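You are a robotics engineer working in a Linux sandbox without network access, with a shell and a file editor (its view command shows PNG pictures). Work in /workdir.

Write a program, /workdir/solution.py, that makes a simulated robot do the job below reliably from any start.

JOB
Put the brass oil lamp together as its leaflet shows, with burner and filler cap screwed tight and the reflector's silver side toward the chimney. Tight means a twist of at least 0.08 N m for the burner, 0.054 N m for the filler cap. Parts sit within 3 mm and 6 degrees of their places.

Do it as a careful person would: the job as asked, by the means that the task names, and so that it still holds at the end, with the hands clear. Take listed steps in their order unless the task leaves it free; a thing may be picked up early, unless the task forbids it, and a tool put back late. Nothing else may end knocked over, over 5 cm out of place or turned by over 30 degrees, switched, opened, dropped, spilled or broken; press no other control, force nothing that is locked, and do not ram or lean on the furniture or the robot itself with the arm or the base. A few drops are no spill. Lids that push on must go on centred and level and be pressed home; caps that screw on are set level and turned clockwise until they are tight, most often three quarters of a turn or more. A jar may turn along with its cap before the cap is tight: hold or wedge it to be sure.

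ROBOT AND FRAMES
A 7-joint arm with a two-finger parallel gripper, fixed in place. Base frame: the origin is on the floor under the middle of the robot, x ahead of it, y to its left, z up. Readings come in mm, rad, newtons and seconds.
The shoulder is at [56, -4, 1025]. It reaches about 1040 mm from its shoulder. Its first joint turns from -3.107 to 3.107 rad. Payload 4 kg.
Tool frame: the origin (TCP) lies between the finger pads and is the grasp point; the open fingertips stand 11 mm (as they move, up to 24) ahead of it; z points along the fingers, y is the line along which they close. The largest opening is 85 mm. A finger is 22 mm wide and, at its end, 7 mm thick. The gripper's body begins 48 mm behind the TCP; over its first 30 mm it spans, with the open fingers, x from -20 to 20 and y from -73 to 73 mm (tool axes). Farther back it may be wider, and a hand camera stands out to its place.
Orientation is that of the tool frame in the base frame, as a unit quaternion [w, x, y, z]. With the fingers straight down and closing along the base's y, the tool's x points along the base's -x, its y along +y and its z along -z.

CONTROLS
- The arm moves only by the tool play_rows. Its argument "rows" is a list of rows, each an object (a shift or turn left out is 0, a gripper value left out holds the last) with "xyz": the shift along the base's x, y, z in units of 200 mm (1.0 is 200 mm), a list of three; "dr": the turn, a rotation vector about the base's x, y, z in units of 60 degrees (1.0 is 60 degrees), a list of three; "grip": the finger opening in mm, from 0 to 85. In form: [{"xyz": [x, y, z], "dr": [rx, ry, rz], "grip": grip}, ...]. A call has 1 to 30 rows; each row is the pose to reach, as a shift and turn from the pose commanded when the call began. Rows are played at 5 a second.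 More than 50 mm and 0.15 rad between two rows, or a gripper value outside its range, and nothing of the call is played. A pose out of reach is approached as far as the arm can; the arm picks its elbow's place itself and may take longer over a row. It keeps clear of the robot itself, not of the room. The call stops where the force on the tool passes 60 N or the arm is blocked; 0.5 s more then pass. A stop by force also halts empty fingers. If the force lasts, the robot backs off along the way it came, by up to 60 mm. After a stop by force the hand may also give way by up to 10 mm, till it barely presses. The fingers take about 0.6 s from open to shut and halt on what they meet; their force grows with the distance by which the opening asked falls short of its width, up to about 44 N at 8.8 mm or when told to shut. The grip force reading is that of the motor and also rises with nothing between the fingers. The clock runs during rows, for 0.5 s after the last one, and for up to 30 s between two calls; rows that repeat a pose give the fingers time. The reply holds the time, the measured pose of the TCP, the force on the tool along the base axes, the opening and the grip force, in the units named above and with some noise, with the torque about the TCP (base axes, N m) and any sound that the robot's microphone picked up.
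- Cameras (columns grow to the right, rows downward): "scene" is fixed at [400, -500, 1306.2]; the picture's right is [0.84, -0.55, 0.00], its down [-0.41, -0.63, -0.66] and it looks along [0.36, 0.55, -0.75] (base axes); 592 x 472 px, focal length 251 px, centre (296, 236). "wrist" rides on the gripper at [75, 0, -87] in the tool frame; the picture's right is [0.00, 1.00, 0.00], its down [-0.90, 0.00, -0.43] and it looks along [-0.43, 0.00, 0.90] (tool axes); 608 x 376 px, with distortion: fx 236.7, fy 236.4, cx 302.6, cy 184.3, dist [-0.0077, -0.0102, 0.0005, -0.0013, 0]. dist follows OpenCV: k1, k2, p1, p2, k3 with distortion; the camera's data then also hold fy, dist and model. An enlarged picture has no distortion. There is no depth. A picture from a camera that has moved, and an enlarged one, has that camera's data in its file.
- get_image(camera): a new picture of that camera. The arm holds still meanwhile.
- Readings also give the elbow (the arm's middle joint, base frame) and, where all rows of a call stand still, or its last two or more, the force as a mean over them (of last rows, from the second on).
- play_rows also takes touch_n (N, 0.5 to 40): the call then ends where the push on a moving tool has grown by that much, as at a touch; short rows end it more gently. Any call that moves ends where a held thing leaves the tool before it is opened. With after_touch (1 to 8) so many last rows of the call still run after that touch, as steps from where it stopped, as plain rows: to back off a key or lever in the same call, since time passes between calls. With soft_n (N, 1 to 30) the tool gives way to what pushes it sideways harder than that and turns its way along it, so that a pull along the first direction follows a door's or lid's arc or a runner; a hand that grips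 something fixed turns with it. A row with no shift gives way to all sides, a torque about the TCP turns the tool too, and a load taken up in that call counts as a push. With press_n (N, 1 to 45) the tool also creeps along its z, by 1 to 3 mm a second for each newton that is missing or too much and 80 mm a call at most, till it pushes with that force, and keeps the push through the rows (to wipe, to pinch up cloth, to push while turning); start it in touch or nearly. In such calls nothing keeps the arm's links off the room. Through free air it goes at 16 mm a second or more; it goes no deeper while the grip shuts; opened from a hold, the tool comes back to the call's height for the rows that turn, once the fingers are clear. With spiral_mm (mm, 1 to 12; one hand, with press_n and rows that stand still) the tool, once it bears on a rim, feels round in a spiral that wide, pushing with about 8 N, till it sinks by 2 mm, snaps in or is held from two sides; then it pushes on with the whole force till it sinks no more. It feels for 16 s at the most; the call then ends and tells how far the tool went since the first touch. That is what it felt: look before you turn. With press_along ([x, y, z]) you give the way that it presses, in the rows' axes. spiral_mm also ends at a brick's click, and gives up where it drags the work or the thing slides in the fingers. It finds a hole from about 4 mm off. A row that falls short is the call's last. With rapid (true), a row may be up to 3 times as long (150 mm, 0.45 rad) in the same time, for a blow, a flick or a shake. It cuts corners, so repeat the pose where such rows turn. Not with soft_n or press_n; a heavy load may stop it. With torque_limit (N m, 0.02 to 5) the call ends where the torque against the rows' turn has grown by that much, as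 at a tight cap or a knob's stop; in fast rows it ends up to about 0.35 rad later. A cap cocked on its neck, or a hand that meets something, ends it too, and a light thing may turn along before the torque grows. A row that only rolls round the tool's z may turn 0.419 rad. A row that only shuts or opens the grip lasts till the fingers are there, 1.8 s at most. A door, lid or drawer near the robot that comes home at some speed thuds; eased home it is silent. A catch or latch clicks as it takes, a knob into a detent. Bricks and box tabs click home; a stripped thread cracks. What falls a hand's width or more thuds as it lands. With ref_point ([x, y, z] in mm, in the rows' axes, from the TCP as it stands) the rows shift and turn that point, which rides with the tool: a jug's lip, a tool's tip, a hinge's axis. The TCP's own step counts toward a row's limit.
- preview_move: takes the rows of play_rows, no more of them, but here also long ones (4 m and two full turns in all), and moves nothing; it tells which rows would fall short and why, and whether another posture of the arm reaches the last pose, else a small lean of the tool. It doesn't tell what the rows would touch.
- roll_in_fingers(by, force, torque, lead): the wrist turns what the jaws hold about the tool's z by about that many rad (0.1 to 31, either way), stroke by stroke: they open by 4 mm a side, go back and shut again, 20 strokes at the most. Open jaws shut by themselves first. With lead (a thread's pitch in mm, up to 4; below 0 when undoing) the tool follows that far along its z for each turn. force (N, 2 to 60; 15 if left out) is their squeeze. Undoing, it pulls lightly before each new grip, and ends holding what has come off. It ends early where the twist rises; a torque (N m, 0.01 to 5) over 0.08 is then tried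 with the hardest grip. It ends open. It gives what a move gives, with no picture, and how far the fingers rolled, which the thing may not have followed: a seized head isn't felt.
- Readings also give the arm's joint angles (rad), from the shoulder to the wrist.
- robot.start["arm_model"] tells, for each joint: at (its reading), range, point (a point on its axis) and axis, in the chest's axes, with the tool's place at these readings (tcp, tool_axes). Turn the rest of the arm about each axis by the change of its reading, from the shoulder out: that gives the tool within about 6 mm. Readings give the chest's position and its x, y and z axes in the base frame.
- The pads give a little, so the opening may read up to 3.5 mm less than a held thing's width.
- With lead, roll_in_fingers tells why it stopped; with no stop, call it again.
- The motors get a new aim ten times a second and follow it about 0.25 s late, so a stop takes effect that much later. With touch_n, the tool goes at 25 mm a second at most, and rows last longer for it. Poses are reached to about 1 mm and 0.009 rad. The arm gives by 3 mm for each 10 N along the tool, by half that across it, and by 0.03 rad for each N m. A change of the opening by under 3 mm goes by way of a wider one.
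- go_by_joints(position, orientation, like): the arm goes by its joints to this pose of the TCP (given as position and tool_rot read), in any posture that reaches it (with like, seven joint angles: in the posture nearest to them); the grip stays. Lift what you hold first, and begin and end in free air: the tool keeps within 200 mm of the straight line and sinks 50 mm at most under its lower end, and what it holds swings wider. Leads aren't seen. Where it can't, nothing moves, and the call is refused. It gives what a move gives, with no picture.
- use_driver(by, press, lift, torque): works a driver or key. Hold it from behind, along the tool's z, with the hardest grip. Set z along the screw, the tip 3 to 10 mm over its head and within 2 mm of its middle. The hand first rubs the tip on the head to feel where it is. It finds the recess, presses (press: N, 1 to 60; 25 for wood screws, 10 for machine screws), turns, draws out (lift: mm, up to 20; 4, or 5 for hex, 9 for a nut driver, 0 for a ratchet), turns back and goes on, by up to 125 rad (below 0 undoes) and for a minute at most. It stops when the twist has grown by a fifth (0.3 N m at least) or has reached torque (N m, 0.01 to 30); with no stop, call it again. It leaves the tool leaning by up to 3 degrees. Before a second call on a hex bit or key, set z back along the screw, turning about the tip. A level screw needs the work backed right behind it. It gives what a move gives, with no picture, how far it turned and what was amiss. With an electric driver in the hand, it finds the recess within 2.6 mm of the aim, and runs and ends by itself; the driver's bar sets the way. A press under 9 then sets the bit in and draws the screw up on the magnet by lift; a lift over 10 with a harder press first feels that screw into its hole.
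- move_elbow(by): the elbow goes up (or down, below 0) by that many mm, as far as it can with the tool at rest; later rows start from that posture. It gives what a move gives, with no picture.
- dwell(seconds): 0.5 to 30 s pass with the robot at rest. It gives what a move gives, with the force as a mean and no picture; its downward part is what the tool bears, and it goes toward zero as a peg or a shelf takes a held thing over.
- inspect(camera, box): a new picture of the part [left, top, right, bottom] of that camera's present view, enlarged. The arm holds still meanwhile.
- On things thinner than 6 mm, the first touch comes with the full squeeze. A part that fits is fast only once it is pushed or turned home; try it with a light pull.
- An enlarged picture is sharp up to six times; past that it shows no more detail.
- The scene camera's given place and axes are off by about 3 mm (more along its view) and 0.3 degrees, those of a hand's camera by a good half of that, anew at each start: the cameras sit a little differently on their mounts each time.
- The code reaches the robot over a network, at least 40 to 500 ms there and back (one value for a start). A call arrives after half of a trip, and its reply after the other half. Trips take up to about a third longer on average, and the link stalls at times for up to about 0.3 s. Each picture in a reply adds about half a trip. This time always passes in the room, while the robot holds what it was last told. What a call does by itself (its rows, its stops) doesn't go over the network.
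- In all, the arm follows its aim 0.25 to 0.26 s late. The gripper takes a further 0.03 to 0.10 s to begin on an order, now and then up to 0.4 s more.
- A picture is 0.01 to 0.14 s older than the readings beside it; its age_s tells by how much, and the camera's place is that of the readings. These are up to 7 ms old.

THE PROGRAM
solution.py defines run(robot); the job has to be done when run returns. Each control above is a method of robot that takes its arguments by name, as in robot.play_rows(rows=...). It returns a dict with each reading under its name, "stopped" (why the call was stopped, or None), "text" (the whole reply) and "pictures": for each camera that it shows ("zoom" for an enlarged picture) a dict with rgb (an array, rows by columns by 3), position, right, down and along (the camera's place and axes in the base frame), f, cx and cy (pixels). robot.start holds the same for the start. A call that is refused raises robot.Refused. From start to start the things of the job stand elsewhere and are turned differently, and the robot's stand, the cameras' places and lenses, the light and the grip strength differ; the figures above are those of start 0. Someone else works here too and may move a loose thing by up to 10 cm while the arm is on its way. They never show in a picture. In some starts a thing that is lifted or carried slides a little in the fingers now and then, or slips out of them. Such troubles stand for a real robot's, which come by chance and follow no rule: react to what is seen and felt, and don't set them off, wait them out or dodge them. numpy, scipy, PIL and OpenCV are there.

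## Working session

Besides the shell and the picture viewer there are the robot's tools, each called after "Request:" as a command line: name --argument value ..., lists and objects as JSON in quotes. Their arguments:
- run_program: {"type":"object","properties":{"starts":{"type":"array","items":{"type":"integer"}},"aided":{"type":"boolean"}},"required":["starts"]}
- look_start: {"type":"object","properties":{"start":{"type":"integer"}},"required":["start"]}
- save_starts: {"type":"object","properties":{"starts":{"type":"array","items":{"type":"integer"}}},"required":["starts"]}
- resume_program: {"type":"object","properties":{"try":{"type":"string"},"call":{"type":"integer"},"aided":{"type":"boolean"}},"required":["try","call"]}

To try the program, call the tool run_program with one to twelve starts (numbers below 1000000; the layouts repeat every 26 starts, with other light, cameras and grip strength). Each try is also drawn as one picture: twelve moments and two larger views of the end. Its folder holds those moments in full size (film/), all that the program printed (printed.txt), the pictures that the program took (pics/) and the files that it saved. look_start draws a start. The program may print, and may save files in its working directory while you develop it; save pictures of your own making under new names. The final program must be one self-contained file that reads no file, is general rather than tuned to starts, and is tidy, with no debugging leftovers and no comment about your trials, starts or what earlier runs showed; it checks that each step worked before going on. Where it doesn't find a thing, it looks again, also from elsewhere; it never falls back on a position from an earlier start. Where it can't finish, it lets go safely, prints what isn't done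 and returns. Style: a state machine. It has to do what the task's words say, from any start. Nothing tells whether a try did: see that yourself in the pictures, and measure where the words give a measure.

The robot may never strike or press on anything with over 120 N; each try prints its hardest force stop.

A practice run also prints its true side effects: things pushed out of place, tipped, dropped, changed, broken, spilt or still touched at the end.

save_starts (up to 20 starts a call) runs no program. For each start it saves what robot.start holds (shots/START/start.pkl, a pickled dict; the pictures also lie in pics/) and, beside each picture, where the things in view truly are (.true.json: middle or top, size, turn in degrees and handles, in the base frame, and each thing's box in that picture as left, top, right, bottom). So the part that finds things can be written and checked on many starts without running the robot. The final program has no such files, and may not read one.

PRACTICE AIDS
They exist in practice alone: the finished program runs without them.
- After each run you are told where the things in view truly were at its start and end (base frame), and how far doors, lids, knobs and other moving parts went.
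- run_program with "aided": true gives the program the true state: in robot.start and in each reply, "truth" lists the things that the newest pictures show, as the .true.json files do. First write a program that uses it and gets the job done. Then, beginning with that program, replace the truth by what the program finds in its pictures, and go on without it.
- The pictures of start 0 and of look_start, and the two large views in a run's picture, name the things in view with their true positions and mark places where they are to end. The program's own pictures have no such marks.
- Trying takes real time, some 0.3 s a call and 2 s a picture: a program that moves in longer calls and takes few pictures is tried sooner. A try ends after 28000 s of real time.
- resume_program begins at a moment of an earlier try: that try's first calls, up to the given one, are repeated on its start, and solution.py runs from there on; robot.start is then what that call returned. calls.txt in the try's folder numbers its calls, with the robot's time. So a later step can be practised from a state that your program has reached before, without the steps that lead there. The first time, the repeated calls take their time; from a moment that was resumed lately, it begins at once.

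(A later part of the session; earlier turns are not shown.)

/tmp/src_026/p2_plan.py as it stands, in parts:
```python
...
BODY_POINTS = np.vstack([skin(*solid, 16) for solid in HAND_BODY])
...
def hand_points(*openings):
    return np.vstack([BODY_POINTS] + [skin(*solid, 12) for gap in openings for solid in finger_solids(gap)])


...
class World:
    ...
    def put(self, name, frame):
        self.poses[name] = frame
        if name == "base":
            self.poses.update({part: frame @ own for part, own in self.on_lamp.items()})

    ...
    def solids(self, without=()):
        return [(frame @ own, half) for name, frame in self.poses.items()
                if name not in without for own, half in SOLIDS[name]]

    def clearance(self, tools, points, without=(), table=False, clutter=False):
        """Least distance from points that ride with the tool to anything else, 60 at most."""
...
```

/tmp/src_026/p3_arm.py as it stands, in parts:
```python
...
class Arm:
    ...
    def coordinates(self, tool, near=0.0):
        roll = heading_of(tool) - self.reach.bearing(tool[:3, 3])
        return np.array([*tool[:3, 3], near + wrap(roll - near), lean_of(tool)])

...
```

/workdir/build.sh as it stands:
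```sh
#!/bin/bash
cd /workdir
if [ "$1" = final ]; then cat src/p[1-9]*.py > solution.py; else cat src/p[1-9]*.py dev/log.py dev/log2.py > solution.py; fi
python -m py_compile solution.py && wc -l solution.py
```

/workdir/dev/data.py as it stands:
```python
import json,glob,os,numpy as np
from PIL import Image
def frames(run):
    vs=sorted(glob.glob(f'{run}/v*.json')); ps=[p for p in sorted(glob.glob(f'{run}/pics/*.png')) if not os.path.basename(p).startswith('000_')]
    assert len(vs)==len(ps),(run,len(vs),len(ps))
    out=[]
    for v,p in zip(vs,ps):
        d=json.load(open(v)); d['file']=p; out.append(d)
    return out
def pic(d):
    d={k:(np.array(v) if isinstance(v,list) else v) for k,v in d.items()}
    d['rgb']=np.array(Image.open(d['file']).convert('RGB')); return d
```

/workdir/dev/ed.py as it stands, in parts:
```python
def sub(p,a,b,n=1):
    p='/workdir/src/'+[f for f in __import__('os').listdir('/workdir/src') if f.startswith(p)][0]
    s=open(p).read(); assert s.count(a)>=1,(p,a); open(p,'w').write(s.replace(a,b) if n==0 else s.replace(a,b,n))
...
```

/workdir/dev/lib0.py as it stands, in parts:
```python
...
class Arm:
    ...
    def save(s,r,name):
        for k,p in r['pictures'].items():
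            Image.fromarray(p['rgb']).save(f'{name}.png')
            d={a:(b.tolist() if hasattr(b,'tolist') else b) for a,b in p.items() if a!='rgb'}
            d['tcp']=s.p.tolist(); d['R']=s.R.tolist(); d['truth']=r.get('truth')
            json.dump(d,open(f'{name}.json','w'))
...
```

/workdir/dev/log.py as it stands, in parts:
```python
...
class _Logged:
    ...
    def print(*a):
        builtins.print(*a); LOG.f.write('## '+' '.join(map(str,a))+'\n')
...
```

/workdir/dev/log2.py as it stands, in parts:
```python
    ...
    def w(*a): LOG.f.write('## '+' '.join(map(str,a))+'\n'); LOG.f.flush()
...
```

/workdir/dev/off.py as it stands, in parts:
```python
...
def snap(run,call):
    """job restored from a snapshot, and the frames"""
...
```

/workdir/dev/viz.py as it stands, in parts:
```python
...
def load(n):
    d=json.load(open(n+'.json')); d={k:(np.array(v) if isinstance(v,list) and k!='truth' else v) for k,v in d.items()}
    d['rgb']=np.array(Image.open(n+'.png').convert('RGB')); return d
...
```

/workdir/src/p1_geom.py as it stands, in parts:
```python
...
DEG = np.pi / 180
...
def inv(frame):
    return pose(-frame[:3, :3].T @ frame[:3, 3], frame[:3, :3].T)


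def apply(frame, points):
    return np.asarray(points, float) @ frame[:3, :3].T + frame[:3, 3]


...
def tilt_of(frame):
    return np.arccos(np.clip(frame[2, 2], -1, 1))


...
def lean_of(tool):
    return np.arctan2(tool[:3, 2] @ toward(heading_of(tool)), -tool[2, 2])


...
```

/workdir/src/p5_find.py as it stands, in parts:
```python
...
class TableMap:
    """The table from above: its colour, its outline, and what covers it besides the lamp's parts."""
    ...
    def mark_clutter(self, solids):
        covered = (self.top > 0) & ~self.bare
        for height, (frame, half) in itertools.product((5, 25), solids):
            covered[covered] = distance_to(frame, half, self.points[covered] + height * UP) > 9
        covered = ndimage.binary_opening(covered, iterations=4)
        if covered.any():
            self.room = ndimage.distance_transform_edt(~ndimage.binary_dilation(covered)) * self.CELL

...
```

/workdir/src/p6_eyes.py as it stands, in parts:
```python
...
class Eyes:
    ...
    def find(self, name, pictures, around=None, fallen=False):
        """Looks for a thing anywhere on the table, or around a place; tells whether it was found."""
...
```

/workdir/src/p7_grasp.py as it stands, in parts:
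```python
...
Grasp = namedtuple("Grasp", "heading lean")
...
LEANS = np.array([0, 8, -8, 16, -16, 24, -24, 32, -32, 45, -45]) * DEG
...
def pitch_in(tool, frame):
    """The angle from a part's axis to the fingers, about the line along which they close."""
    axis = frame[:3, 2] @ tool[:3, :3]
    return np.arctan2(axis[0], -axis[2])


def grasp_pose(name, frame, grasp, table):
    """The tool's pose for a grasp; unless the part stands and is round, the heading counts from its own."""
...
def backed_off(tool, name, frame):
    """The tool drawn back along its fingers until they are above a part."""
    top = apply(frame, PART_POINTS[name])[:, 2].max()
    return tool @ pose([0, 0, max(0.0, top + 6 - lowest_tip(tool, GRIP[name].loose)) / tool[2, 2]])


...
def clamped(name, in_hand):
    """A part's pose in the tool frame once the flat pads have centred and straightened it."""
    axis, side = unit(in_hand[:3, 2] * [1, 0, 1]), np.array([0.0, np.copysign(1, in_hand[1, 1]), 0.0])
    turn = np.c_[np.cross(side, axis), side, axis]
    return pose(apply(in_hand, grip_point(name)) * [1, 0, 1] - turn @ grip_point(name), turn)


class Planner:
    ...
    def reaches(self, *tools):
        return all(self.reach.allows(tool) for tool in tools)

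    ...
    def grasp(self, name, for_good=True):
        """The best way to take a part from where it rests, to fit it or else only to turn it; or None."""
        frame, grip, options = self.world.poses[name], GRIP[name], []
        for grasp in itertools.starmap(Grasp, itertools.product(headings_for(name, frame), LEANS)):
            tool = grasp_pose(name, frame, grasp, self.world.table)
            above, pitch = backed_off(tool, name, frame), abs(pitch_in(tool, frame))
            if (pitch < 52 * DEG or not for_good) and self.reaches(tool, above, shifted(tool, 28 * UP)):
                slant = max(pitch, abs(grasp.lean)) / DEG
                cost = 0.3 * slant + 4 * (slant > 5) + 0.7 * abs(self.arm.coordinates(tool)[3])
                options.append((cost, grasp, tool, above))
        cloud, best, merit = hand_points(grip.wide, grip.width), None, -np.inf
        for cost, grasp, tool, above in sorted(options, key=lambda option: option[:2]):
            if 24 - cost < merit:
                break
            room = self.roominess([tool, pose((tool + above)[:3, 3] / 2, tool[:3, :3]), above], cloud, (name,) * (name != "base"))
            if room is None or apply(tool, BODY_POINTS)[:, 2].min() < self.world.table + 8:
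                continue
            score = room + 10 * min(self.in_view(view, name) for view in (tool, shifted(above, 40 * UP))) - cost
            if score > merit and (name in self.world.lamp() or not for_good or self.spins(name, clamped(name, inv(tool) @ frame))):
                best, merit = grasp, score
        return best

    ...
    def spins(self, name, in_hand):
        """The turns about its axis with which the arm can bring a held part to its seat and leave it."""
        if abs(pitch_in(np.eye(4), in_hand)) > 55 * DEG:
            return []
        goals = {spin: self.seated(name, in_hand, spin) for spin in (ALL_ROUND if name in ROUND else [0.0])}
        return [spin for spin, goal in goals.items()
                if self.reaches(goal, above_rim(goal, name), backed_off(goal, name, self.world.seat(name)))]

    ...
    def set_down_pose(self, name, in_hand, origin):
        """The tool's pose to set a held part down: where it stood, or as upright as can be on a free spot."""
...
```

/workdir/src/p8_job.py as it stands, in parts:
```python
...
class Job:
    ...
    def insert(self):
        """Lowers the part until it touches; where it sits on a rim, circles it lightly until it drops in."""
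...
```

```bash
cd /workdir && cat src/p6_eyes.py dev/log.py dev/log2.py dev/off.py dev/d16.py dev/ed.py dev/lg.sh dev/res.sh dev/slides.py
```

```text
def camera_pose(data):
    return pose(data["position"], Rotation.from_matrix(np.c_[data["right"], data["down"], data["along"]]).as_matrix())


class Eyes:
    """Takes pictures and keeps the world up to date from them."""

    def __init__(self, robot, arm, world):
        self.robot, self.arm, self.world = robot, arm, world
        wrist, scene = (robot.start["pictures"][camera] for camera in ("wrist", "scene"))
        self.lenses = {"wrist": Picture(wrist, arm.tool, inv(arm.tool) @ camera_pose(wrist)),
                       "scene": Picture(scene, np.eye(4), camera_pose(scene))}

    def snap(self, points, pad=1.2, camera="wrist"):
        """An enlarged picture of the part of the view that holds these points."""
        lens, hand = self.lenses[camera], finger_solids(self.arm.gap)
        if camera == "wrist":
            lens.tool = self.arm.tool
        else:
            hand += HAND_BODY
        whole = lens.size / 2
        pixels = np.clip(lens.project(points)[0], 0, 2 * whole)
        half = whole * np.clip((np.ptp(pixels, axis=0) / whole).max() * pad / 2, 1 / 6, 1)
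        middle = np.clip((pixels.min(0) + pixels.max(0)) / 2, half, 2 * whole - half)
        reply = self.robot.inspect(camera=camera, box=np.r_[middle - half, middle + half].tolist())
        return Picture(reply["pictures"]["zoom"], lens.tool, lens.mount, [(self.arm.tool @ own, size) for own, size in hand])

    def snap_at(self, *names, pad=1.2):
        return self.snap(np.vstack([apply(self.world.poses[name], PART_POINTS[name]) for name in names]), pad)

    def snap_held(self):
        """The held part from both cameras, with room for it to have slid; the base in view places the fixed one."""
        base, shapes = self.world.poses["base"], self.shapes("base")
        points = apply(self.world.poses[self.arm.held], PART_POINTS[self.arm.held])
        near = self.snap(np.vstack([points, points - 25 * UP]), 1.25)
        far = self.snap(np.vstack([points, apply(base, PART_POINTS["base"])]), 1.25, "scene")
        views = self.views("base", [far])
        seen = best_match(shapes, [base], grid(12, 1, far.mount[:3, :2].T), views, 1.0, 3.0)
        far.mount[:3, 3] -= (seen - base)[:3, 3]
        fit(shapes, base, views, [0] * 6, spacing=2.0, mount_slack=[1, 1, 2, 0, 0, 0])
        return [near, far] if edge_likeness("base", shapes, base, views) > 0.3 else [near]

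    def snap_around(self, place, depth, width):
        return self.snap(np.array([[place[0] + x, place[1] + y, self.world.table]
                                   for x in (-depth, depth) for y in (-width, width)]), 1.0)

    def shapes(self, name):
        """A thing's shapes; the base comes with what is screwed tight on it."""
        riders = [part for part in THREADED if name == "base" and part in self.world.on_lamp]
        return SHAPES[name] + [shape for part in riders for shape in shapes_at(part, self.world.on_lamp[part])]

    def views(self, name, pictures):
        """The pictures with every opaque thing but this one marked as being in the way."""
        own = [part for part in THREADED if name == "base" and part in self.world.on_lamp]
        solids = self.world.solids(without=(name, "chimney", *own))
        return [picture.past(solids) for picture in pictures]

    def rate(self, name, frame, pictures):
        return likeness(name, self.shapes(name), frame, self.views(name, pictures), self.world.map.colour)

    def check(self, name, pictures, reach=8.0):
        """Refines a thing's pose if the pictures show it about where it was; tells whether they do."""
        frame = refine(name, self.shapes(name), self.world.poses[name], self.views(name, pictures), reach)
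        found = self.rate(name, frame, pictures) > LIKELY[name]
        if found:
            self.world.put(name, frame)
        return found

    def calibrate(self, pictures):
        """Corrects the camera's place on its mount from views of the base, and the table's height if it is far off."""
        frame, views = self.world.poses["base"], self.views("base", pictures)
        for reach, heave in ((8.0, 9), (4.0, 9), (4.0, 0), (1.5, 0)):
            if not heave and abs(frame[2, 3] - self.world.table) < 6:
                frame = shifted(frame, (self.world.table - frame[2, 3]) * UP)
            frame = fit(SHAPES["base"], frame, views, [3, 3, heave, 0, 0, 0.05], spacing=2.0, reach=reach,
                        mount_slack=[2, 2, 3, 0.004, 0.004, 0.004])
        self.world.table = frame[2, 3]
        return frame

    def sight_held(self, pictures, taken):
        """Measures where the held part is in the fingers, given where it was when taken; returns its likeness.

        A slide or a swing must show clearly to be believed.
        """
        name, tool = self.arm.held, self.arm.tool
        shapes, views, spacing = SHAPES[name], self.views(name, pictures), SPACING[name] / 2
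        axes, pads = rot(z=heading_of(tool)), apply(tool, [0, 0, tips_ahead(self.arm.gap) - 8])
        still, drops = tool @ taken, np.outer(np.arange(0, 36), -UP)
        swings, rock = name not in ("cap", "dome"), 0.03 * (name in ("wick", "reflector", "chimney"))

        def swung(*degrees):
            return [turned(still, angle * swings * DEG * axes[:, 1], apply(inv(still), pads)) for angle in degrees]

        trials = [(0, [still], drops[:1]), (0.02, [still], drops[3:]),
                  (0.1, swung(*range(-12, 13, 3)), grid(22, 1, axes.T[::2]) - 12 * UP)]
        trials += [(0.03 + 0.004 * abs(angle), swung(angle - 1, angle, angle + 1), drops) for angle in range(-12, 13, 3) if swings]
        best = -np.inf
        for doubt, frames, shifts in trials:
            frame = best_match(shapes, frames, shifts, views, 0.8, spacing)
            slack = [1, 1, 2 * bool(doubt), rock, 0.02 * swings, 0.03 * (name not in ROUND)]
            for reach in (3.0, 2.0):
                frame = fit(shapes, frame, views, slack, axes, spacing, reach, apply(inv(frame), pads))
            rating = edge_likeness(name, shapes, frame, views) - doubt
            if rating > best:
                best, self.arm.in_hand = rating, inv(tool) @ frame
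        self.world.put(name, tool @ self.arm.in_hand)
        return best

    def off_seat(self, name, pictures):
        """The pose, relative to its seat, of a part that the pictures show on or just above it; or None."""
        if not self.check("base", pictures, reach=12.0):
            return None
        base = fit(self.shapes("base"), self.world.poses["base"], self.views("base", pictures), [1, 1, 2, 0, 0, 0.02], spacing=2.0)
        shapes, views, spacing = SHAPES[name], self.views(name, pictures), SPACING[name] / 2
        seat = base @ pose(SEAT[name])
        leans = np.arange(-4, 5, 2) * DEG if name == "reflector" else [0]
        shifts = np.vstack([grid(3, 1) + height * UP for height in np.arange(-1, RIM[name] + 4)])
        frame = best_match(shapes, [seat @ pose(turn=rot(x=lean)) for lean in leans], shifts, views, 0.8, 2 * spacing)
        rock = 0.03 * (name in ("reflector", "chimney"))
        frame = fit(shapes, frame, views, [1, 1, 2, rock, rock, 0.03 * (name not in ROUND)], spacing=spacing, reach=1.5)
        return inv(seat) @ frame if self.rate(name, frame, pictures) > LIKELY[name] else None

    # Searching

    def free_guesses(self, name, rests, places, pictures, sunk=False):
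        """The few best poses on the table top that no other thing takes up."""
        free = (frame for frame in hunt(name, rests, places, pictures, self.world.map.colour)
                if self.world.map.holds(apply(frame, PART_POINTS[name]))
                and self.world.clearance([frame], PART_POINTS[name], (name, "block") if sunk else (name,)) > -4)
        guesses = list(itertools.islice(free, 3 if name in ("base", "block") else 6))
        if name != "base":
            return guesses
        spins = [pose(turn=rot(z=yaw)) for yaw in np.arange(0, 360, 4) * DEG]
        return [best_match(self.shapes(name), [frame @ spin for spin in spins], grid(2, 1), pictures, 1.5, 3.0) for frame in guesses]

    def guesses(self, name, places, pictures, fallen):
        """Batches of poses that a thing may have, the usual ones first, each with the doubt that it deserves."""
        def refined(frames):
            return [refine(name, self.shapes(name), frame, pictures, 4) for frame in frames]

        def on_table(tilts, yaws):
            rests = [resting(name, tilt, yaw, self.world.table) for tilt in tilts for yaw in yaws]
            return refined(self.free_guesses(name, rests, places, pictures))

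        ways = [np.eye(4), pose(turn=rot(z=np.pi))]
        if name in IN_BLOCK and "block" in self.world.poses:
            yield 0.0, refined(self.world.poses["block"] @ way @ pose(IN_BLOCK[name]) @ facing
                               for way in ways for facing in ways[:1 if name in ROUND else 2])
        if name in STANDING:
            yield 0.0, on_table([0], np.arange(0, 180, 6) * DEG if name == "block" else [0])
        if name in LYING:
            yield 0.03, on_table([LYING[name]], np.arange(0, 360, 12) * DEG)
        if fallen and name in ROUND:
            yield 0.03, on_table([np.pi], [0])
            rests = [shifted(resting(name, tilt, yaw, self.world.table), lift * UP)
                     for tilt in np.arange(0, 181, 15) * DEG for yaw in 2 * np.pi * marks(np.sin(tilt), 1 / 24)
                     for lift in (2, 9, 16, 23)]
            yield 0.07, [refine_propped(name, frame, pictures) for frame in self.free_guesses(name, rests, places, pictures, True)]

    def find(self, name, pictures, around=None, fallen=False):
        """Looks for a thing anywhere on the table, or around a place; tells whether it was found."""
        if name == "base":
            for part in self.world.on_lamp:
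                self.world.poses.pop(part, None)
        best, rating = None, LIKELY[name]
        for doubt, batch in self.guesses(name, self.world.map.places(name, around), self.views(name, pictures), fallen):
            for frame in batch:
                score = self.rate(name, frame, pictures) - doubt
                if score > rating:
                    best, rating = frame, score
            if rating > SURE[name] + 0.1 * fallen:
                break
        if best is not None:
            self.world.put(name, best)
        return best is not None

    def take_stock(self, pictures, fallen=None):
        """Maps the table and finds every thing that isn't on the lamp yet; one of them may lie in any way."""
        self.world.map = TableMap(pictures, self.world.table)
        self.world.poses = {}
        for name in ("base", "block", "reflector", "burner", "cap", "wick", "chimney", "dome"):
            if name not in self.world.on_lamp:
                self.find(name, pictures, fallen=name == fallen)
        self.world.map.mark_clutter(self.world.solids())


# ---- development wrapper
import json as _json, time as _time
from PIL import Image as _Image
class _Logged:
    def __init__(s, robot):
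        s._r=robot; s.start=robot.start; s.Refused=robot.Refused; s.n=0; s.f=open('log.txt','w'); s.tag=''; s.truth={}; s.last=robot.start; s.grip=85
        s._truth(robot.start,True)
        if len({'wrist','scene'}&set(s.start.get('pictures') or {}))<2: s.start=dict(s.start,pictures={c:s.get_image(camera=c)['pictures'][c] for c in('wrist','scene')})
    def _truth(s,r,quiet=False):
        for t in r.get('truth') or []:
            if 'size' not in t: continue
            k=t['name'].split()[-1]; o=s.truth.get(k)
            if o and not quiet and (np.abs(np.subtract(o['centre'],t['centre'])).max()>1.5 or abs(o['tilt']-t['tilt'])>1):
                s.f.write(f"      truth {k} {t['centre']} y{t['yaw']} t{t['tilt']}\n")
            s.truth[k]=t
    def __getattr__(s,name):
        fn=getattr(s._r,name)
        def call(**kw):
            r=fn(**kw); s.n+=1
            if 'position' in r: s.last=r
            opt={k:v for k,v in kw.items() if k not in('rows','box','camera')}
            if 'rows' in kw: opt['n']=len(kw['rows']); opt['g']=round(kw['rows'][-1]['grip'],1); opt['d']=np.round(np.array(kw['rows'][-1]['xyz'])*200,1).tolist()
            known=('clock','position','tool_rot','contact_force','ft_torque','finger_gap','grasp_force','joint angles','elbow','chest position','chest axes',"joints allow a turn about the tool's z of",'mean force','stops so far')
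            extra=[l[:130] for l in r['text'].split('\n') if l.split(':')[0] not in known] if name not in('inspect','get_image') else []
            s.f.write(f"{s.n} {name} {opt} t{r.get('clock')} p{r.get('position')} F{r.get('contact_force')} Tz{(r.get('ft_torque') or [0,0,None])[2]} gap{r.get('finger_gap')} gf{r.get('grasp_force')} q{np.round(r.get('joint angles',[]),1).tolist()} {extra or ''}\n")
            s._truth(r)
            for k,p in r.get('pictures',{}).items():
                d={a:(b.tolist() if hasattr(b,'tolist') else b) for a,b in p.items() if a!='rgb'}
                d.update(tcp=s.last['position'],quat=s.last['tool_rot'],gap=s.last['finger_gap'],truth=s.truth,tag=s.tag,camera=kw.get('camera'),kind=k,call=s.n)
                _json.dump(d,open(f'v{s.n:03d}.json','w'))
            s.f.flush()
            return r
        return call
_run=run
def run(robot):
    global LOG, print
    LOG=_Logged(robot); t=_time.time(); import builtins
    def print(*a):
        builtins.print(*a); LOG.f.write('## '+' '.join(map(str,a))+'\n')
    try: _run(LOG)
    finally: print('real',round(_time.time()-t),'s, cpu',round(_time.process_time()),'calls',LOG.n); LOG.f.flush()


# ---- development hooks
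def _hook():
    np.set_printoptions(suppress=True)
    import functools
    def rel(name, frame):
        t=LOG.truth.get(name)
        if not t: return ''
        c=np.array(t['centre']); H={'base':37,'cap':7.5,'burner':22.5,'wick':23.5,'dome':17,'chimney':82.5,'block':11,'reflector':58.5}[name]
        return 'vs truth %s'%np.round(apply(frame,[0,-3*(name=='reflector'),H])-c,1)
    said={}
    def print(*a):
        k=str(a[:3]); said[k]=said.get(k,0)+1
        (globals()['print'] if said[k]<3 else w)(*a)
    def w(*a): LOG.f.write('## '+' '.join(map(str,a))+'\n'); LOG.f.flush()
    for st in State:
        if st is State.DONE: continue
        def wrap_(fn,st=st):
            def call(self):
                LOG.tag=f'{st.name} {self.part}'; t=_time.process_time(); tr=self.trouble
                if st is State.RECOVER: print('RECOVER',self.part,self.trouble[:40])
                w('STATE',st.name,self.part,'@%d'%LOG.n)
                if self.world.map is not None:
                    import pickle,zlib
                    m={k:v for k,v in vars(self.world.map).items() if k!='points'}; m['room']=m['room'].round().astype(np.int16)
                    j={k:(tuple(v) if k=='grasp' and v else v) for k,v in vars(self).items() if k not in('robot','world','arm','eyes','plan','overview')}
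                    open('snap%03d.bin'%LOG.n,'wb').write(zlib.compress(pickle.dumps(dict(state=st.name,job=j,map=m,world={k:v for k,v in vars(self.world).items() if k!='map'},arm={k:v for k,v in vars(self.arm).items() if k in('opening','held','in_hand')},mount=self.eyes.lenses["wrist"].mount))))
                out=fn(self)
                if self.trouble and self.trouble is not tr: print('TROUBLE',st.name,self.trouble,'->',out.name)
                if st is State.INSERT: w('short',round(self.arm.place[2]-self.plan.seated(self.part,self.arm.in_hand,self.spin)[2,3],1))
                if st is State.SCREW: w('turned',round(self.turned,1),self.tight,'Tz',self.arm.reply['ft_torque'][2])
                if st is State.LOCATE: w('grasp',np.round(np.array(self.grasp)/DEG))
                if st is State.DRAW_IN: print('DRAWN',np.round(self.world.poses['base'][:3,3]))
                if st is State.GAUGE: w('table',round(self.world.table,2),'mount',np.round(self.eyes.lenses["wrist"].mount[:3,3],2))
                if _time.process_time()-t>8: w('cpu',round(_time.process_time()-t))
                return out
            return call
        setattr(Job,st.name.lower(),wrap_(getattr(Job,st.name.lower())))
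    check=Eyes.check
    def _check(self,name,pictures,reach=8.0):
        old=self.world.poses[name]; ok=check(self,name,pictures,reach); F=self.world.poses[name]
        w('check',name,ok,'%.2f'%self.rate(name,F,pictures),np.round(F[:3,3],1),'d',np.round((F-old)[:3,3],1),'yaw %.1f tilt %.1f'%(yaw_of(F)/DEG,tilt_of(F)/DEG),rel(name,F)); return ok
    Eyes.check=_check
    find=Eyes.find
    def _find(self,name,pictures,around=None,fallen=False):
        ok=find(self,name,pictures,around,fallen); F=self.world.poses.get(name)
        w('find',name,ok,*(['%.2f'%self.rate(name,F,pictures),np.round(F[:3,3],1),'yaw %.0f tilt %.0f'%(yaw_of(F)/DEG,tilt_of(F)/DEG),rel(name,F)] if ok else []))
        if around is not None and not LOG.tag.startswith('DRAW'): print('SEARCHED',name,ok,np.round(around),np.round(F[:3,3]))
        return ok
    Eyes.find=_find
    sh=Eyes.sight_held
    def _sh(self,pictures,taken):
        old=self.arm.in_hand; r=sh(self,pictures,taken); n=self.arm.held; h=self.arm.in_hand
        w('held',n,'%.2f'%r,[round(float(edge_likeness(n,SHAPES[n],self.world.poses[n],self.views(n,[p]))),2) for p in pictures],'d',np.round((h-old)[:3,3],1),'tilt %.1f'%(tilt_of(inv(old)@h)/DEG),rel(n,self.world.poses[n]))
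        if np.linalg.norm((h-old)[:3,3])>3.5: print('SLID',n,np.round((h-old)[:3,3]))
        return r
    Eyes.sight_held=_sh
    ns=Eyes.off_seat
    def _ns(self,name,pictures):
        e=ns(self,name,pictures)
        if e is None: w('off_seat',name,None)
        else: w('off_seat',name,'%.2f'%self.rate(name,self.world.seat(name)@e,pictures),np.round(e[:3,3],1),'tilt %.1f'%(tilt_of(e)/DEG))
        return e
    Eyes.off_seat=_ns
_hook()


def restore(job,blob):
    import pickle,zlib,base64
    d=pickle.loads(zlib.decompress(base64.b64decode(blob))); vars(job).update(d['job']); vars(job.world).update(d['world']); vars(job.arm).update(d['arm']); job.eyes.lenses["wrist"].mount[:]=d["mount"]
    if job.grasp: job.grasp=Grasp(*job.grasp)
    m=job.world.map=TableMap.__new__(TableMap); vars(m).update(d['map']); m.room=m.room.astype(float)
    m.points=np.stack(np.meshgrid(*[np.arange(a,b,m.CELL) for a,b in zip(m.LOW,m.HIGH)],[job.world.table],indexing='ij'),-1)[:,:,0]
    return State[d['state']]
from d6 import *
import types,time,re,pickle
def make(run,mount=None):
    fs,M=setup(run); s=int(run.split('start')[1])%26
    st=pickle.load(open(f'/workdir/shots/{s}/start.pkl','rb')); w=World(); rb=types.SimpleNamespace(start=st); arm=Arm(rb,w); e=Eyes(rb,arm,w); e.mount[:]=M
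    return fs,w,arm,e,Planner(arm,w)
def calibrated(run):
    fs,w,arm,e,pl=make(run)
    sv=[P(f,e.mount) for f in fs[:8]]; w.map=TableMap(sv,740.); w.poses={k:tpose(fs[8]['truth'],k) for k in SOLIDS if k in fs[8]['truth']}
    w.put('base',e.calibrate([P(f,e.mount) for f in fs[8:12]]+sv))
    return fs,w,arm,e,pl
def state(run,call):
    """world from the truth at the last picture before `call`, arm at that picture"""
    fs,w,arm,e,pl=calibrated(run); f=[f for f in fs if f['call']<=call][-1]
    w.poses={k:shifted(tpose(f['truth'],k),(w.table-740)*UP) for k in SOLIDS if k in f['truth']}; w.map.mark_clutter(w.solids())
    arm.tool=tool_of(f); arm.reply=dict(arm.reply); arm.reply['joint angles']=list(arm.reach.joints(arm.tool)); arm.gap=arm.opening=f['gap']
    return fs,w,arm,e,pl,f
def why(arm,goal,n=4):
    s=arm.coordinates(arm.tool,near=arm.roll); en=arm.coordinates(goal); w=arm.world
    low=w.table+215 if np.linalg.norm((en-s)[:2])>70 and not arm.held else 0
    for r in itertools.islice(arm.routes(s,en,low),n):
        print(np.array(r).round(1).tolist())
        for a,b in zip(r,r[1:]):
            bad=[arm.reach.joints(t).round(2) for t in arm.leg(a,b,40,False) if not arm.reach.allows(t,-.1)]
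            print('   room',round(w.clearance(arm.leg(a,b,14,False),arm.points(),(arm.held,),True,True),1),bad[:1])
def snap(run,call):
    """job restored from a snapshot, and the frames"""
    import zlib
    fs,M=setup(run); s=int(run.split('start')[1])%26
    st=pickle.load(open(f'/workdir/shots/{s}/start.pkl','rb')); job=Job(types.SimpleNamespace(start=st))
    n=max(k for k in (int(p[-7:-4]) for p in glob.glob(run+'/snap*.bin')) if k<=call)
    d=pickle.loads(zlib.decompress(open(f'{run}/snap{n:03d}.bin','rb').read())); vars(job).update(d['job']); vars(job.world).update(d['world']); vars(job.arm).update(d['arm']); job.eyes.mount[:]=d['mount']
    m=job.world.map=TableMap.__new__(TableMap); vars(m).update(d['map']); m.room=m.room.astype(float)
    m.points=np.stack(np.meshgrid(*[np.arange(a,b,m.CELL) for a,b in zip(m.LOW,m.HIGH)],[job.world.table],indexing='ij'),-1)[:,:,0]
    return fs,job,job.world,job.eyes
def at(job,f):
    p=P(f,job.eyes.mount); job.arm.tool=p.tool; job.arm.gap=f['gap']
    if job.arm.held: job.world.put(job.arm.held,p.tool@job.arm.in_hand)
    return p
from off import *
run='runs/026_start0'; fs,job,w,e=snap(run,244); S=[f for f in fs if f['tag']=='SURVEY burner']
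for k in (0,8):
    ps=[P(f,e.mount) for f in S[k:k+8]]; w.map=TableMap(ps,w.table); w.poses.pop('burner',None); t=time.time(); print(e.find('burner',ps,fallen=True),time.time()-t); F=w.poses['burner']; w.map.mark_clutter(w.solids())
    print(apply(F,middle_of('burner')),tilt_of(F)/DEG,e.rate('burner',F,ps),S[k]['truth']['burner'])
    g=job.plan.grasp('burner') or job.plan.grasp('burner',False); print(np.array(g)/DEG); tool=grasp_pose('burner',F,g,w.table); h=clamped('burner',inv(tool)@F)
    t=time.time(); T=job.plan.set_down_pose('burner',h,F); print(len(job.plan.spins('burner',h)),T[:3,3],lean_of(T)/DEG,tilt_of(T@h)/DEG,time.time()-t)
run='runs/026_start10'; fs,job,w,e=snap(run,268); f=[f for f in fs if f['tag'].startswith('DRAW')][-1]; ps=[P(g,e.mount) for g in fs if g['tag']=='SURVEY reflector'][:8]
w.map=TableMap(ps,w.table); print(e.find('base',[at(job,f)],job.arm.place),w.poses['base'][:3,3]); e.take_stock(ps); print(w.poses['base'][:3,3])
for s in (4,10,0,13):
    fs,w,arm,e,pl=calibrated(f'runs/026_start{s}'); print(s,w.table,e.mount[:3,3],w.poses['base'][:3,3]-fs[9]['truth']['base']['centre'],[round(e.rate('base',w.poses['base'],[P(f,e.mount)]),2) for f in fs[8:12]]) if s!=4 else 0
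def sub(p,a,b,n=1):
    p='/workdir/src/'+[f for f in __import__('os').listdir('/workdir/src') if f.startswith(p)][0]
    s=open(p).read(); assert s.count(a)>=1,(p,a); open(p,'w').write(s.replace(a,b) if n==0 else s.replace(a,b,n))
def between(p,a,z,b):
    p='/workdir/src/'+[f for f in __import__('os').listdir('/workdir/src') if f.startswith(p)][0]
    s=open(p).read(); i=s.index(a); j=s.index(z,i); open(p,'w').write(s[:i]+b+s[j:])
#!/bin/bash
# lg.sh run from to [maxlines]
sed -n "/$2/,/$3/p" /workdir/runs/$1/log.txt | grep -v "^[0-9]* inspect" | sed "s/ q\[[^]]*\]//; s/play_rows //; s/'//g; s/the force on the tool changed.*/touch/; s/ t[0-9.]* p/ p/; s/ gap.* gf[0-9.]*//; s/press_along: .0, 0, -1., //" | cut -c1-170 | head -${4:-60}
#!/bin/bash
# res.sh run call [extra.py]: builds solution.py to go on from a snapshot
cd /workdir; ./build.sh >/dev/null
cat >> solution.py <<X
BLOB='$(base64 -w0 runs/$1/snap$(printf %03d $2).bin)'
def _run(robot):
    job=Job(robot); job.run(restore(job,BLOB))
X
[ -n "$3" ] && cat $3 >> solution.py
python -m py_compile solution.py
import sys,re,numpy as np
for run in sys.argv[1:]:
    part=None; held=False; T={}; ref=None; L=open(run+'/log.txt').read().split('\n'); i=0; t0=0
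    for i,l in enumerate(L):
        m=re.match(r'## STATE (\w+) (\w+)',l)
        if m:
            st,part=m[1],m[2]
            if st in('SCREW','RELEASE','REGRIP','SURVEY','VERIFY'): held=False
        m=re.match(r"\s+truth (\w+) \[(.*)\] y\S+ t(\S+)",l)
        if m: T[m[1]]=(np.array(eval(m[2])),float(m[3]))
        m=re.match(r"(\d+) play_rows (\{.*?\}) t(\S+) p\[(.*?)\]",l)
        if not m: continue
        o=eval(m[2]); p=np.array(eval(m[4])); t=float(m[3]); j=i+1; new=None
        while j<len(L) and L[j].startswith('      truth'):
            k=re.match(r"\s+truth (\w+) \[(.*)\] y\S+ t(\S+)",L[j]); j+=1
            if k[1]==part: new=(np.array(eval(k[2])),float(k[3]))
        if st=='PICK' and o['g']==0 and o['d'][2]==28:
            held=True; t0=tp; z0=pp[2]
            ref={'cap':16.7,'burner':17.5,'wick':36,'dome':21,'reflector':47,'chimney':68.4}[part]; first=True
        if held and new:
            d=np.linalg.norm(new[0]-p)
            if first and part in T: ref=np.linalg.norm(T[part][0]-pp)
            if first and part not in T: ref=None
            first=False
            if ref is not None and abs(d-ref)>2.6: print(run[5:],part,m[1],st,f'+{d-ref:.0f}mm tilt {new[1]} t {tp-t0:.1f}-{t-t0:.1f} rise {pp[2]-z0:.0f}-{p[2]-z0:.0f} move {o["d"]}','LEFT' if 'left the' in l else '')
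            if ref is None: print('   first',run[5:],part,round(d,1)) if abs(d-{'cap':19,'burner':25,'wick':36,'dome':21,'reflector':47,'chimney':68.4}[part])>2.6 else 0
            ref=d
            if 'left the' in l: held=False
        pp=p; tp=t
```

```bash
cd /workdir && cat dev/d6.py dev/vis.py; ls runs | tail -30; ls runs/026_start0 | head -20; du -sh runs; df -h /workdir | tail -1
```

```text
from vis import *
import pickle
def start_mount(run):
    d=json.load(open(f'{run}/pics/000_wrist.json')); s=int(run.split('start')[1])%26
    return d
def setup(run):
    fs=frames(run); f=fs[0]
    # stated mount from the first picture
    t=tool_of(f); M=inv(t)@pose(f['position'],Rotation.from_matrix(np.c_[f['right'],f['down'],f['along']]).as_matrix())
    return fs,M
if __name__=='__main__':
  for run in sys.argv[1:]:
    fs,M0=setup(run); print(run,fs[8]['quat'],fs[8]['right'],fs[8]['tcp'],fs[8]['position'])
    for use,zs in (('GAUGE',9),('GAUGE SURVEY',9),('GAUGE',0),('GAUGE SURVEY',0)):
        M=M0.copy(); B=tpose(fs[8]['truth'],'base'); ps=[P(f,M) for f in fs[:12] if f['tag'].split()[0] in use]
        for r in (4,1.5): B=fit(SHAPES['base'],B,ps,[3,3,zs,0,0,.05],spacing=2,reach=r,mount_slack=[2,2,3,.004,.004,.004])
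        print(' ',use,B[:3,3],M[:3,3],turn_of(NOM[:3,:3].T@M[:3,:3])/DEG,end=' ')
        V=[f for f in fs if f['tag'].startswith('VERIFY')][:4]
        for k in range(0,len(V),2):
            name=V[k]['tag'].split()[1]; vs=[P(f,M) for f in V[k:k+2]]; b=shifted(tpose(V[k]['truth'],'base'),[0,0,B[2,3]-740]); scr=[(b@pose(SEAT[name])@o,h) for o,h in SOLIDS[name]]
            for r in (2.5,1): b=fit(SHAPES['base'],b,[v.past(scr) for v in vs],[2,2,2,0,0,.05],spacing=2,reach=r)
            F=b@pose(SEAT[name]); F=fit(SHAPES[name],F,[v.past([(b@o,h) for o,h in SOLIDS['base']]) for v in vs],[1,1,2,0,0,0],spacing=SPACING[name]/2,reach=2)
            print(f'| {name} bz{b[2,3]-B[2,3]:.2f}',(inv(b@pose(SEAT[name]))@F)[:3,3],end=' ')
        print()
    ims=[draw(v,[('base',b),(name,F)],1.5) for v in vs]; cat(ims,f'/tmp/{run[-1]}.png',2)
import sys; sys.path.insert(0,'/workdir/dev'); sys.path.insert(0,'/workdir')
import glob as _g
for _f in sorted(_g.glob('/workdir/src/p[1-8]*.py')): exec(compile(open(_f).read(),_f,'exec'))
from data import *; from viz import cat
np.set_printoptions(precision=2,suppress=True,linewidth=200)
HH={'base':37,'cap':7.5,'burner':22.5,'wick':23.5,'dome':17,'chimney':82.5,'block':11}
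def tpose(T,k):
    t=T[k]; R=rot(z=t['yaw']*DEG)
    if k=='reflector': return pose(np.array(t['centre'])+R@[0,3+np.sin(t['tilt']*DEG)*58,-58.5],R@rot(x=t['tilt']*DEG))
    p=np.array(t['centre'])-[0,0,HH[k]]
    if abs(p[2]-740)<1.1: p[2]=740
    return pose(p,R)
def tool_of(d):
    w,x,y,z=d['quat']; return pose(d['tcp'],Rotation.from_quat([x,y,z,w]).as_matrix())
def P(f,mount):
    d=pic(f); t=tool_of(d); p=Picture(d,t,mount,[(t@a,b) for a,b in finger_solids(d['gap'])]); p.d=d; return p
def draw(p,items,scale=1,gain=1.3,spacing=1.5,crop=None):
    im=np.clip(p.rgb*gain,0,255).astype(np.uint8); im=cv2.resize(im,None,fx=scale,fy=scale,interpolation=cv2.INTER_CUBIC); allq=[]
    for name,F in items:
        pts,_=p.edges_of(SHAPES[name] if isinstance(name,str) else name,F,spacing); q=(p.project(pts)[0]+.5)*scale-.5; allq.append(q)
        for u in q:
            if abs(u).max()<5000: cv2.circle(im,(int(u[0]*16),int(u[1]*16)),10,(255,0,255),-1,cv2.LINE_AA,4)
    if crop:
        q=np.vstack(allq); lo=np.maximum(q.min(0)-crop,0).astype(int); hi=(q.max(0)+crop).astype(int); im=im[lo[1]:hi[1],lo[0]:hi[0]]
    return im
STARTS=[0,2,3,4,6,7,8,11,12,14,15,16]

NOM=pose([75,0,-87],rot(y=-25.46*DEG)@rot(z=np.pi/2))
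def side_pic(n,M,off=(-.5,.37,-.7)):
    from viz import load
    d=load(n); st=pose(d['position']-off,Rotation.from_matrix(np.c_[d['right'],d['down'],d['along']]).as_matrix()); p=Picture(d,st@inv(NOM),M); p.d=d; return p

Eyes.mount=property(lambda s:s.lenses['wrist'].mount)
017_start8
018_start5
018_start9
019_start13
019_start2
019_start5
019_start9
020_start2
021_start0
021_start10
021_start13
021_start2
021_start7
021_start9
022_start2
023_start2
024_start2
025_start2
026_start0
026_start1
026_start10
026_start11
026_start12
026_start13
026_start14
026_start15
026_start3
026_start4
026_start6
026_start8
calls.txt
film
film.png
log.txt
pics
printed.txt
snap022.bin
snap035.bin
snap040.bin
snap045.bin
snap050.bin
snap072.bin
snap078.bin
snap087.bin
snap092.bin
snap097.bin
snap105.bin
snap108.bin
snap117.bin
snap119.bin
945M	runs
/dev/vda        252G  2.4G   79G   3% /
```

```bash
cd /workdir && cat > /tmp/e.py <<'E'
import sys; sys.path.insert(0,'dev')
from ed import *
sub('p7','''                slant = max(pitch, abs(grasp.lean)) / DEG
                cost = 0.3 * slant + 4 * (slant > 5) + 0.7 * abs(self.arm.coordinates(tool)[3])
''','''                slant = (max(pitch, abs(grasp.lean)) if for_good else 4 * pitch) / DEG
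                cost = 0.3 * slant + 4 * (slant > 5) + 0.7 * abs(self.arm.coordinates(tool)[3])
''')
E
python /tmp/e.py; cat > dev/d17.py <<'E'
from off import *
run='runs/026_start0'; fs,job,w,e=snap(run,244); S=[f for f in fs if f['tag']=='SURVEY burner']
for k in (0,8):
    T=S[k]['truth']['burner']; print(T)
ps=[P(f,e.mount) for f in S[8:16]]; w.map=TableMap(ps,w.table); w.poses.pop('burner',None)
import os
if os.path.exists('/tmp/F150.npy'): F=np.load('/tmp/F150.npy'); w.put('burner',F)
else: e.find('burner',ps,fallen=True); F=w.poses['burner']; np.save('/tmp/F150.npy',F)
w.map.mark_clutter(w.solids())
g=job.plan.grasp('burner') or job.plan.grasp('burner',False); print(np.array(g)/DEG); tool=grasp_pose('burner',F,g,w.table); h=clamped('burner',inv(tool)@F)
t=time.time(); T=job.plan.set_down_pose('burner',h,F); print(len(job.plan.spins('burner',h)),T[:3,3],lean_of(T)/DEG,tilt_of(T@h)/DEG,time.time()-t)
for hd in (0,np.pi):
  for l in LEANS:
    tool=grasp_pose('burner',F,Grasp(hd,l),w.table); ab=backed_off(tool,'burner',F)
    print(round(hd/DEG),round(l/DEG),round(pitch_in(tool,F)/DEG),job.plan.reaches(tool,ab),round(w.clearance([tool,ab],hand_points(72,54),('burner',)),1),round(apply(tool,BODY_POINTS)[:,2].min()-w.table))
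E
PYTHONPATH=$PYTHONPATH:dev; cd /workdir && python - <<'E'
import sys; sys.path.insert(0,'dev')
exec(open('dev/d17.py').read())
E
```

```text
{'name': 'burner', 'centre': [565.0, 28.0, 778.0], 'size': [55.0, 55.0, 45.0], 'yaw': -98.0, 'tilt': 32, 'foot_top_z': [744.0, 813.0]}
{'name': 'burner', 'centre': [654.0, -40.0, 772.0], 'size': [55.0, 55.0, 45.0], 'yaw': -138.0, 'tilt': 150, 'foot_top_z': [733.0, 811.0]}
[ 0. 24.]
0 [569.87 -70.96 780.65] 55.0 120.44854975731543 0.007875204086303711
0 0 151 True -2.7 85
0 8 159 True -2.0 83
0 -8 143 True -2.9 81
0 16 167 True -0.3 80
0 -16 135 True -3.1 76
0 24 175 True 1.9 75
0 -24 127 True -3.2 69
0 32 -177 True 0.1 63
0 -32 119 True -4.6 50
0 45 -164 True -6.0 45
0 -45 106 True -7.0 17
180 0 -151 True -2.7 85
180 8 -143 True -2.9 81
180 -8 -159 True -2.0 83
180 16 -135 True -3.1 76
180 -16 -167 True -0.3 80
180 24 -127 True -3.2 70
180 -24 -175 True 1.9 74
180 32 -119 True -4.6 63
180 -32 177 True -5.9 50
180 45 -106 True -7.0 45
180 -45 164 True -24.5 17
```

```bash
cd /workdir && ./build.sh && rm -rf /tmp/src_027 && cp -r src /tmp/src_027
```

```text
1785 solution.py
```

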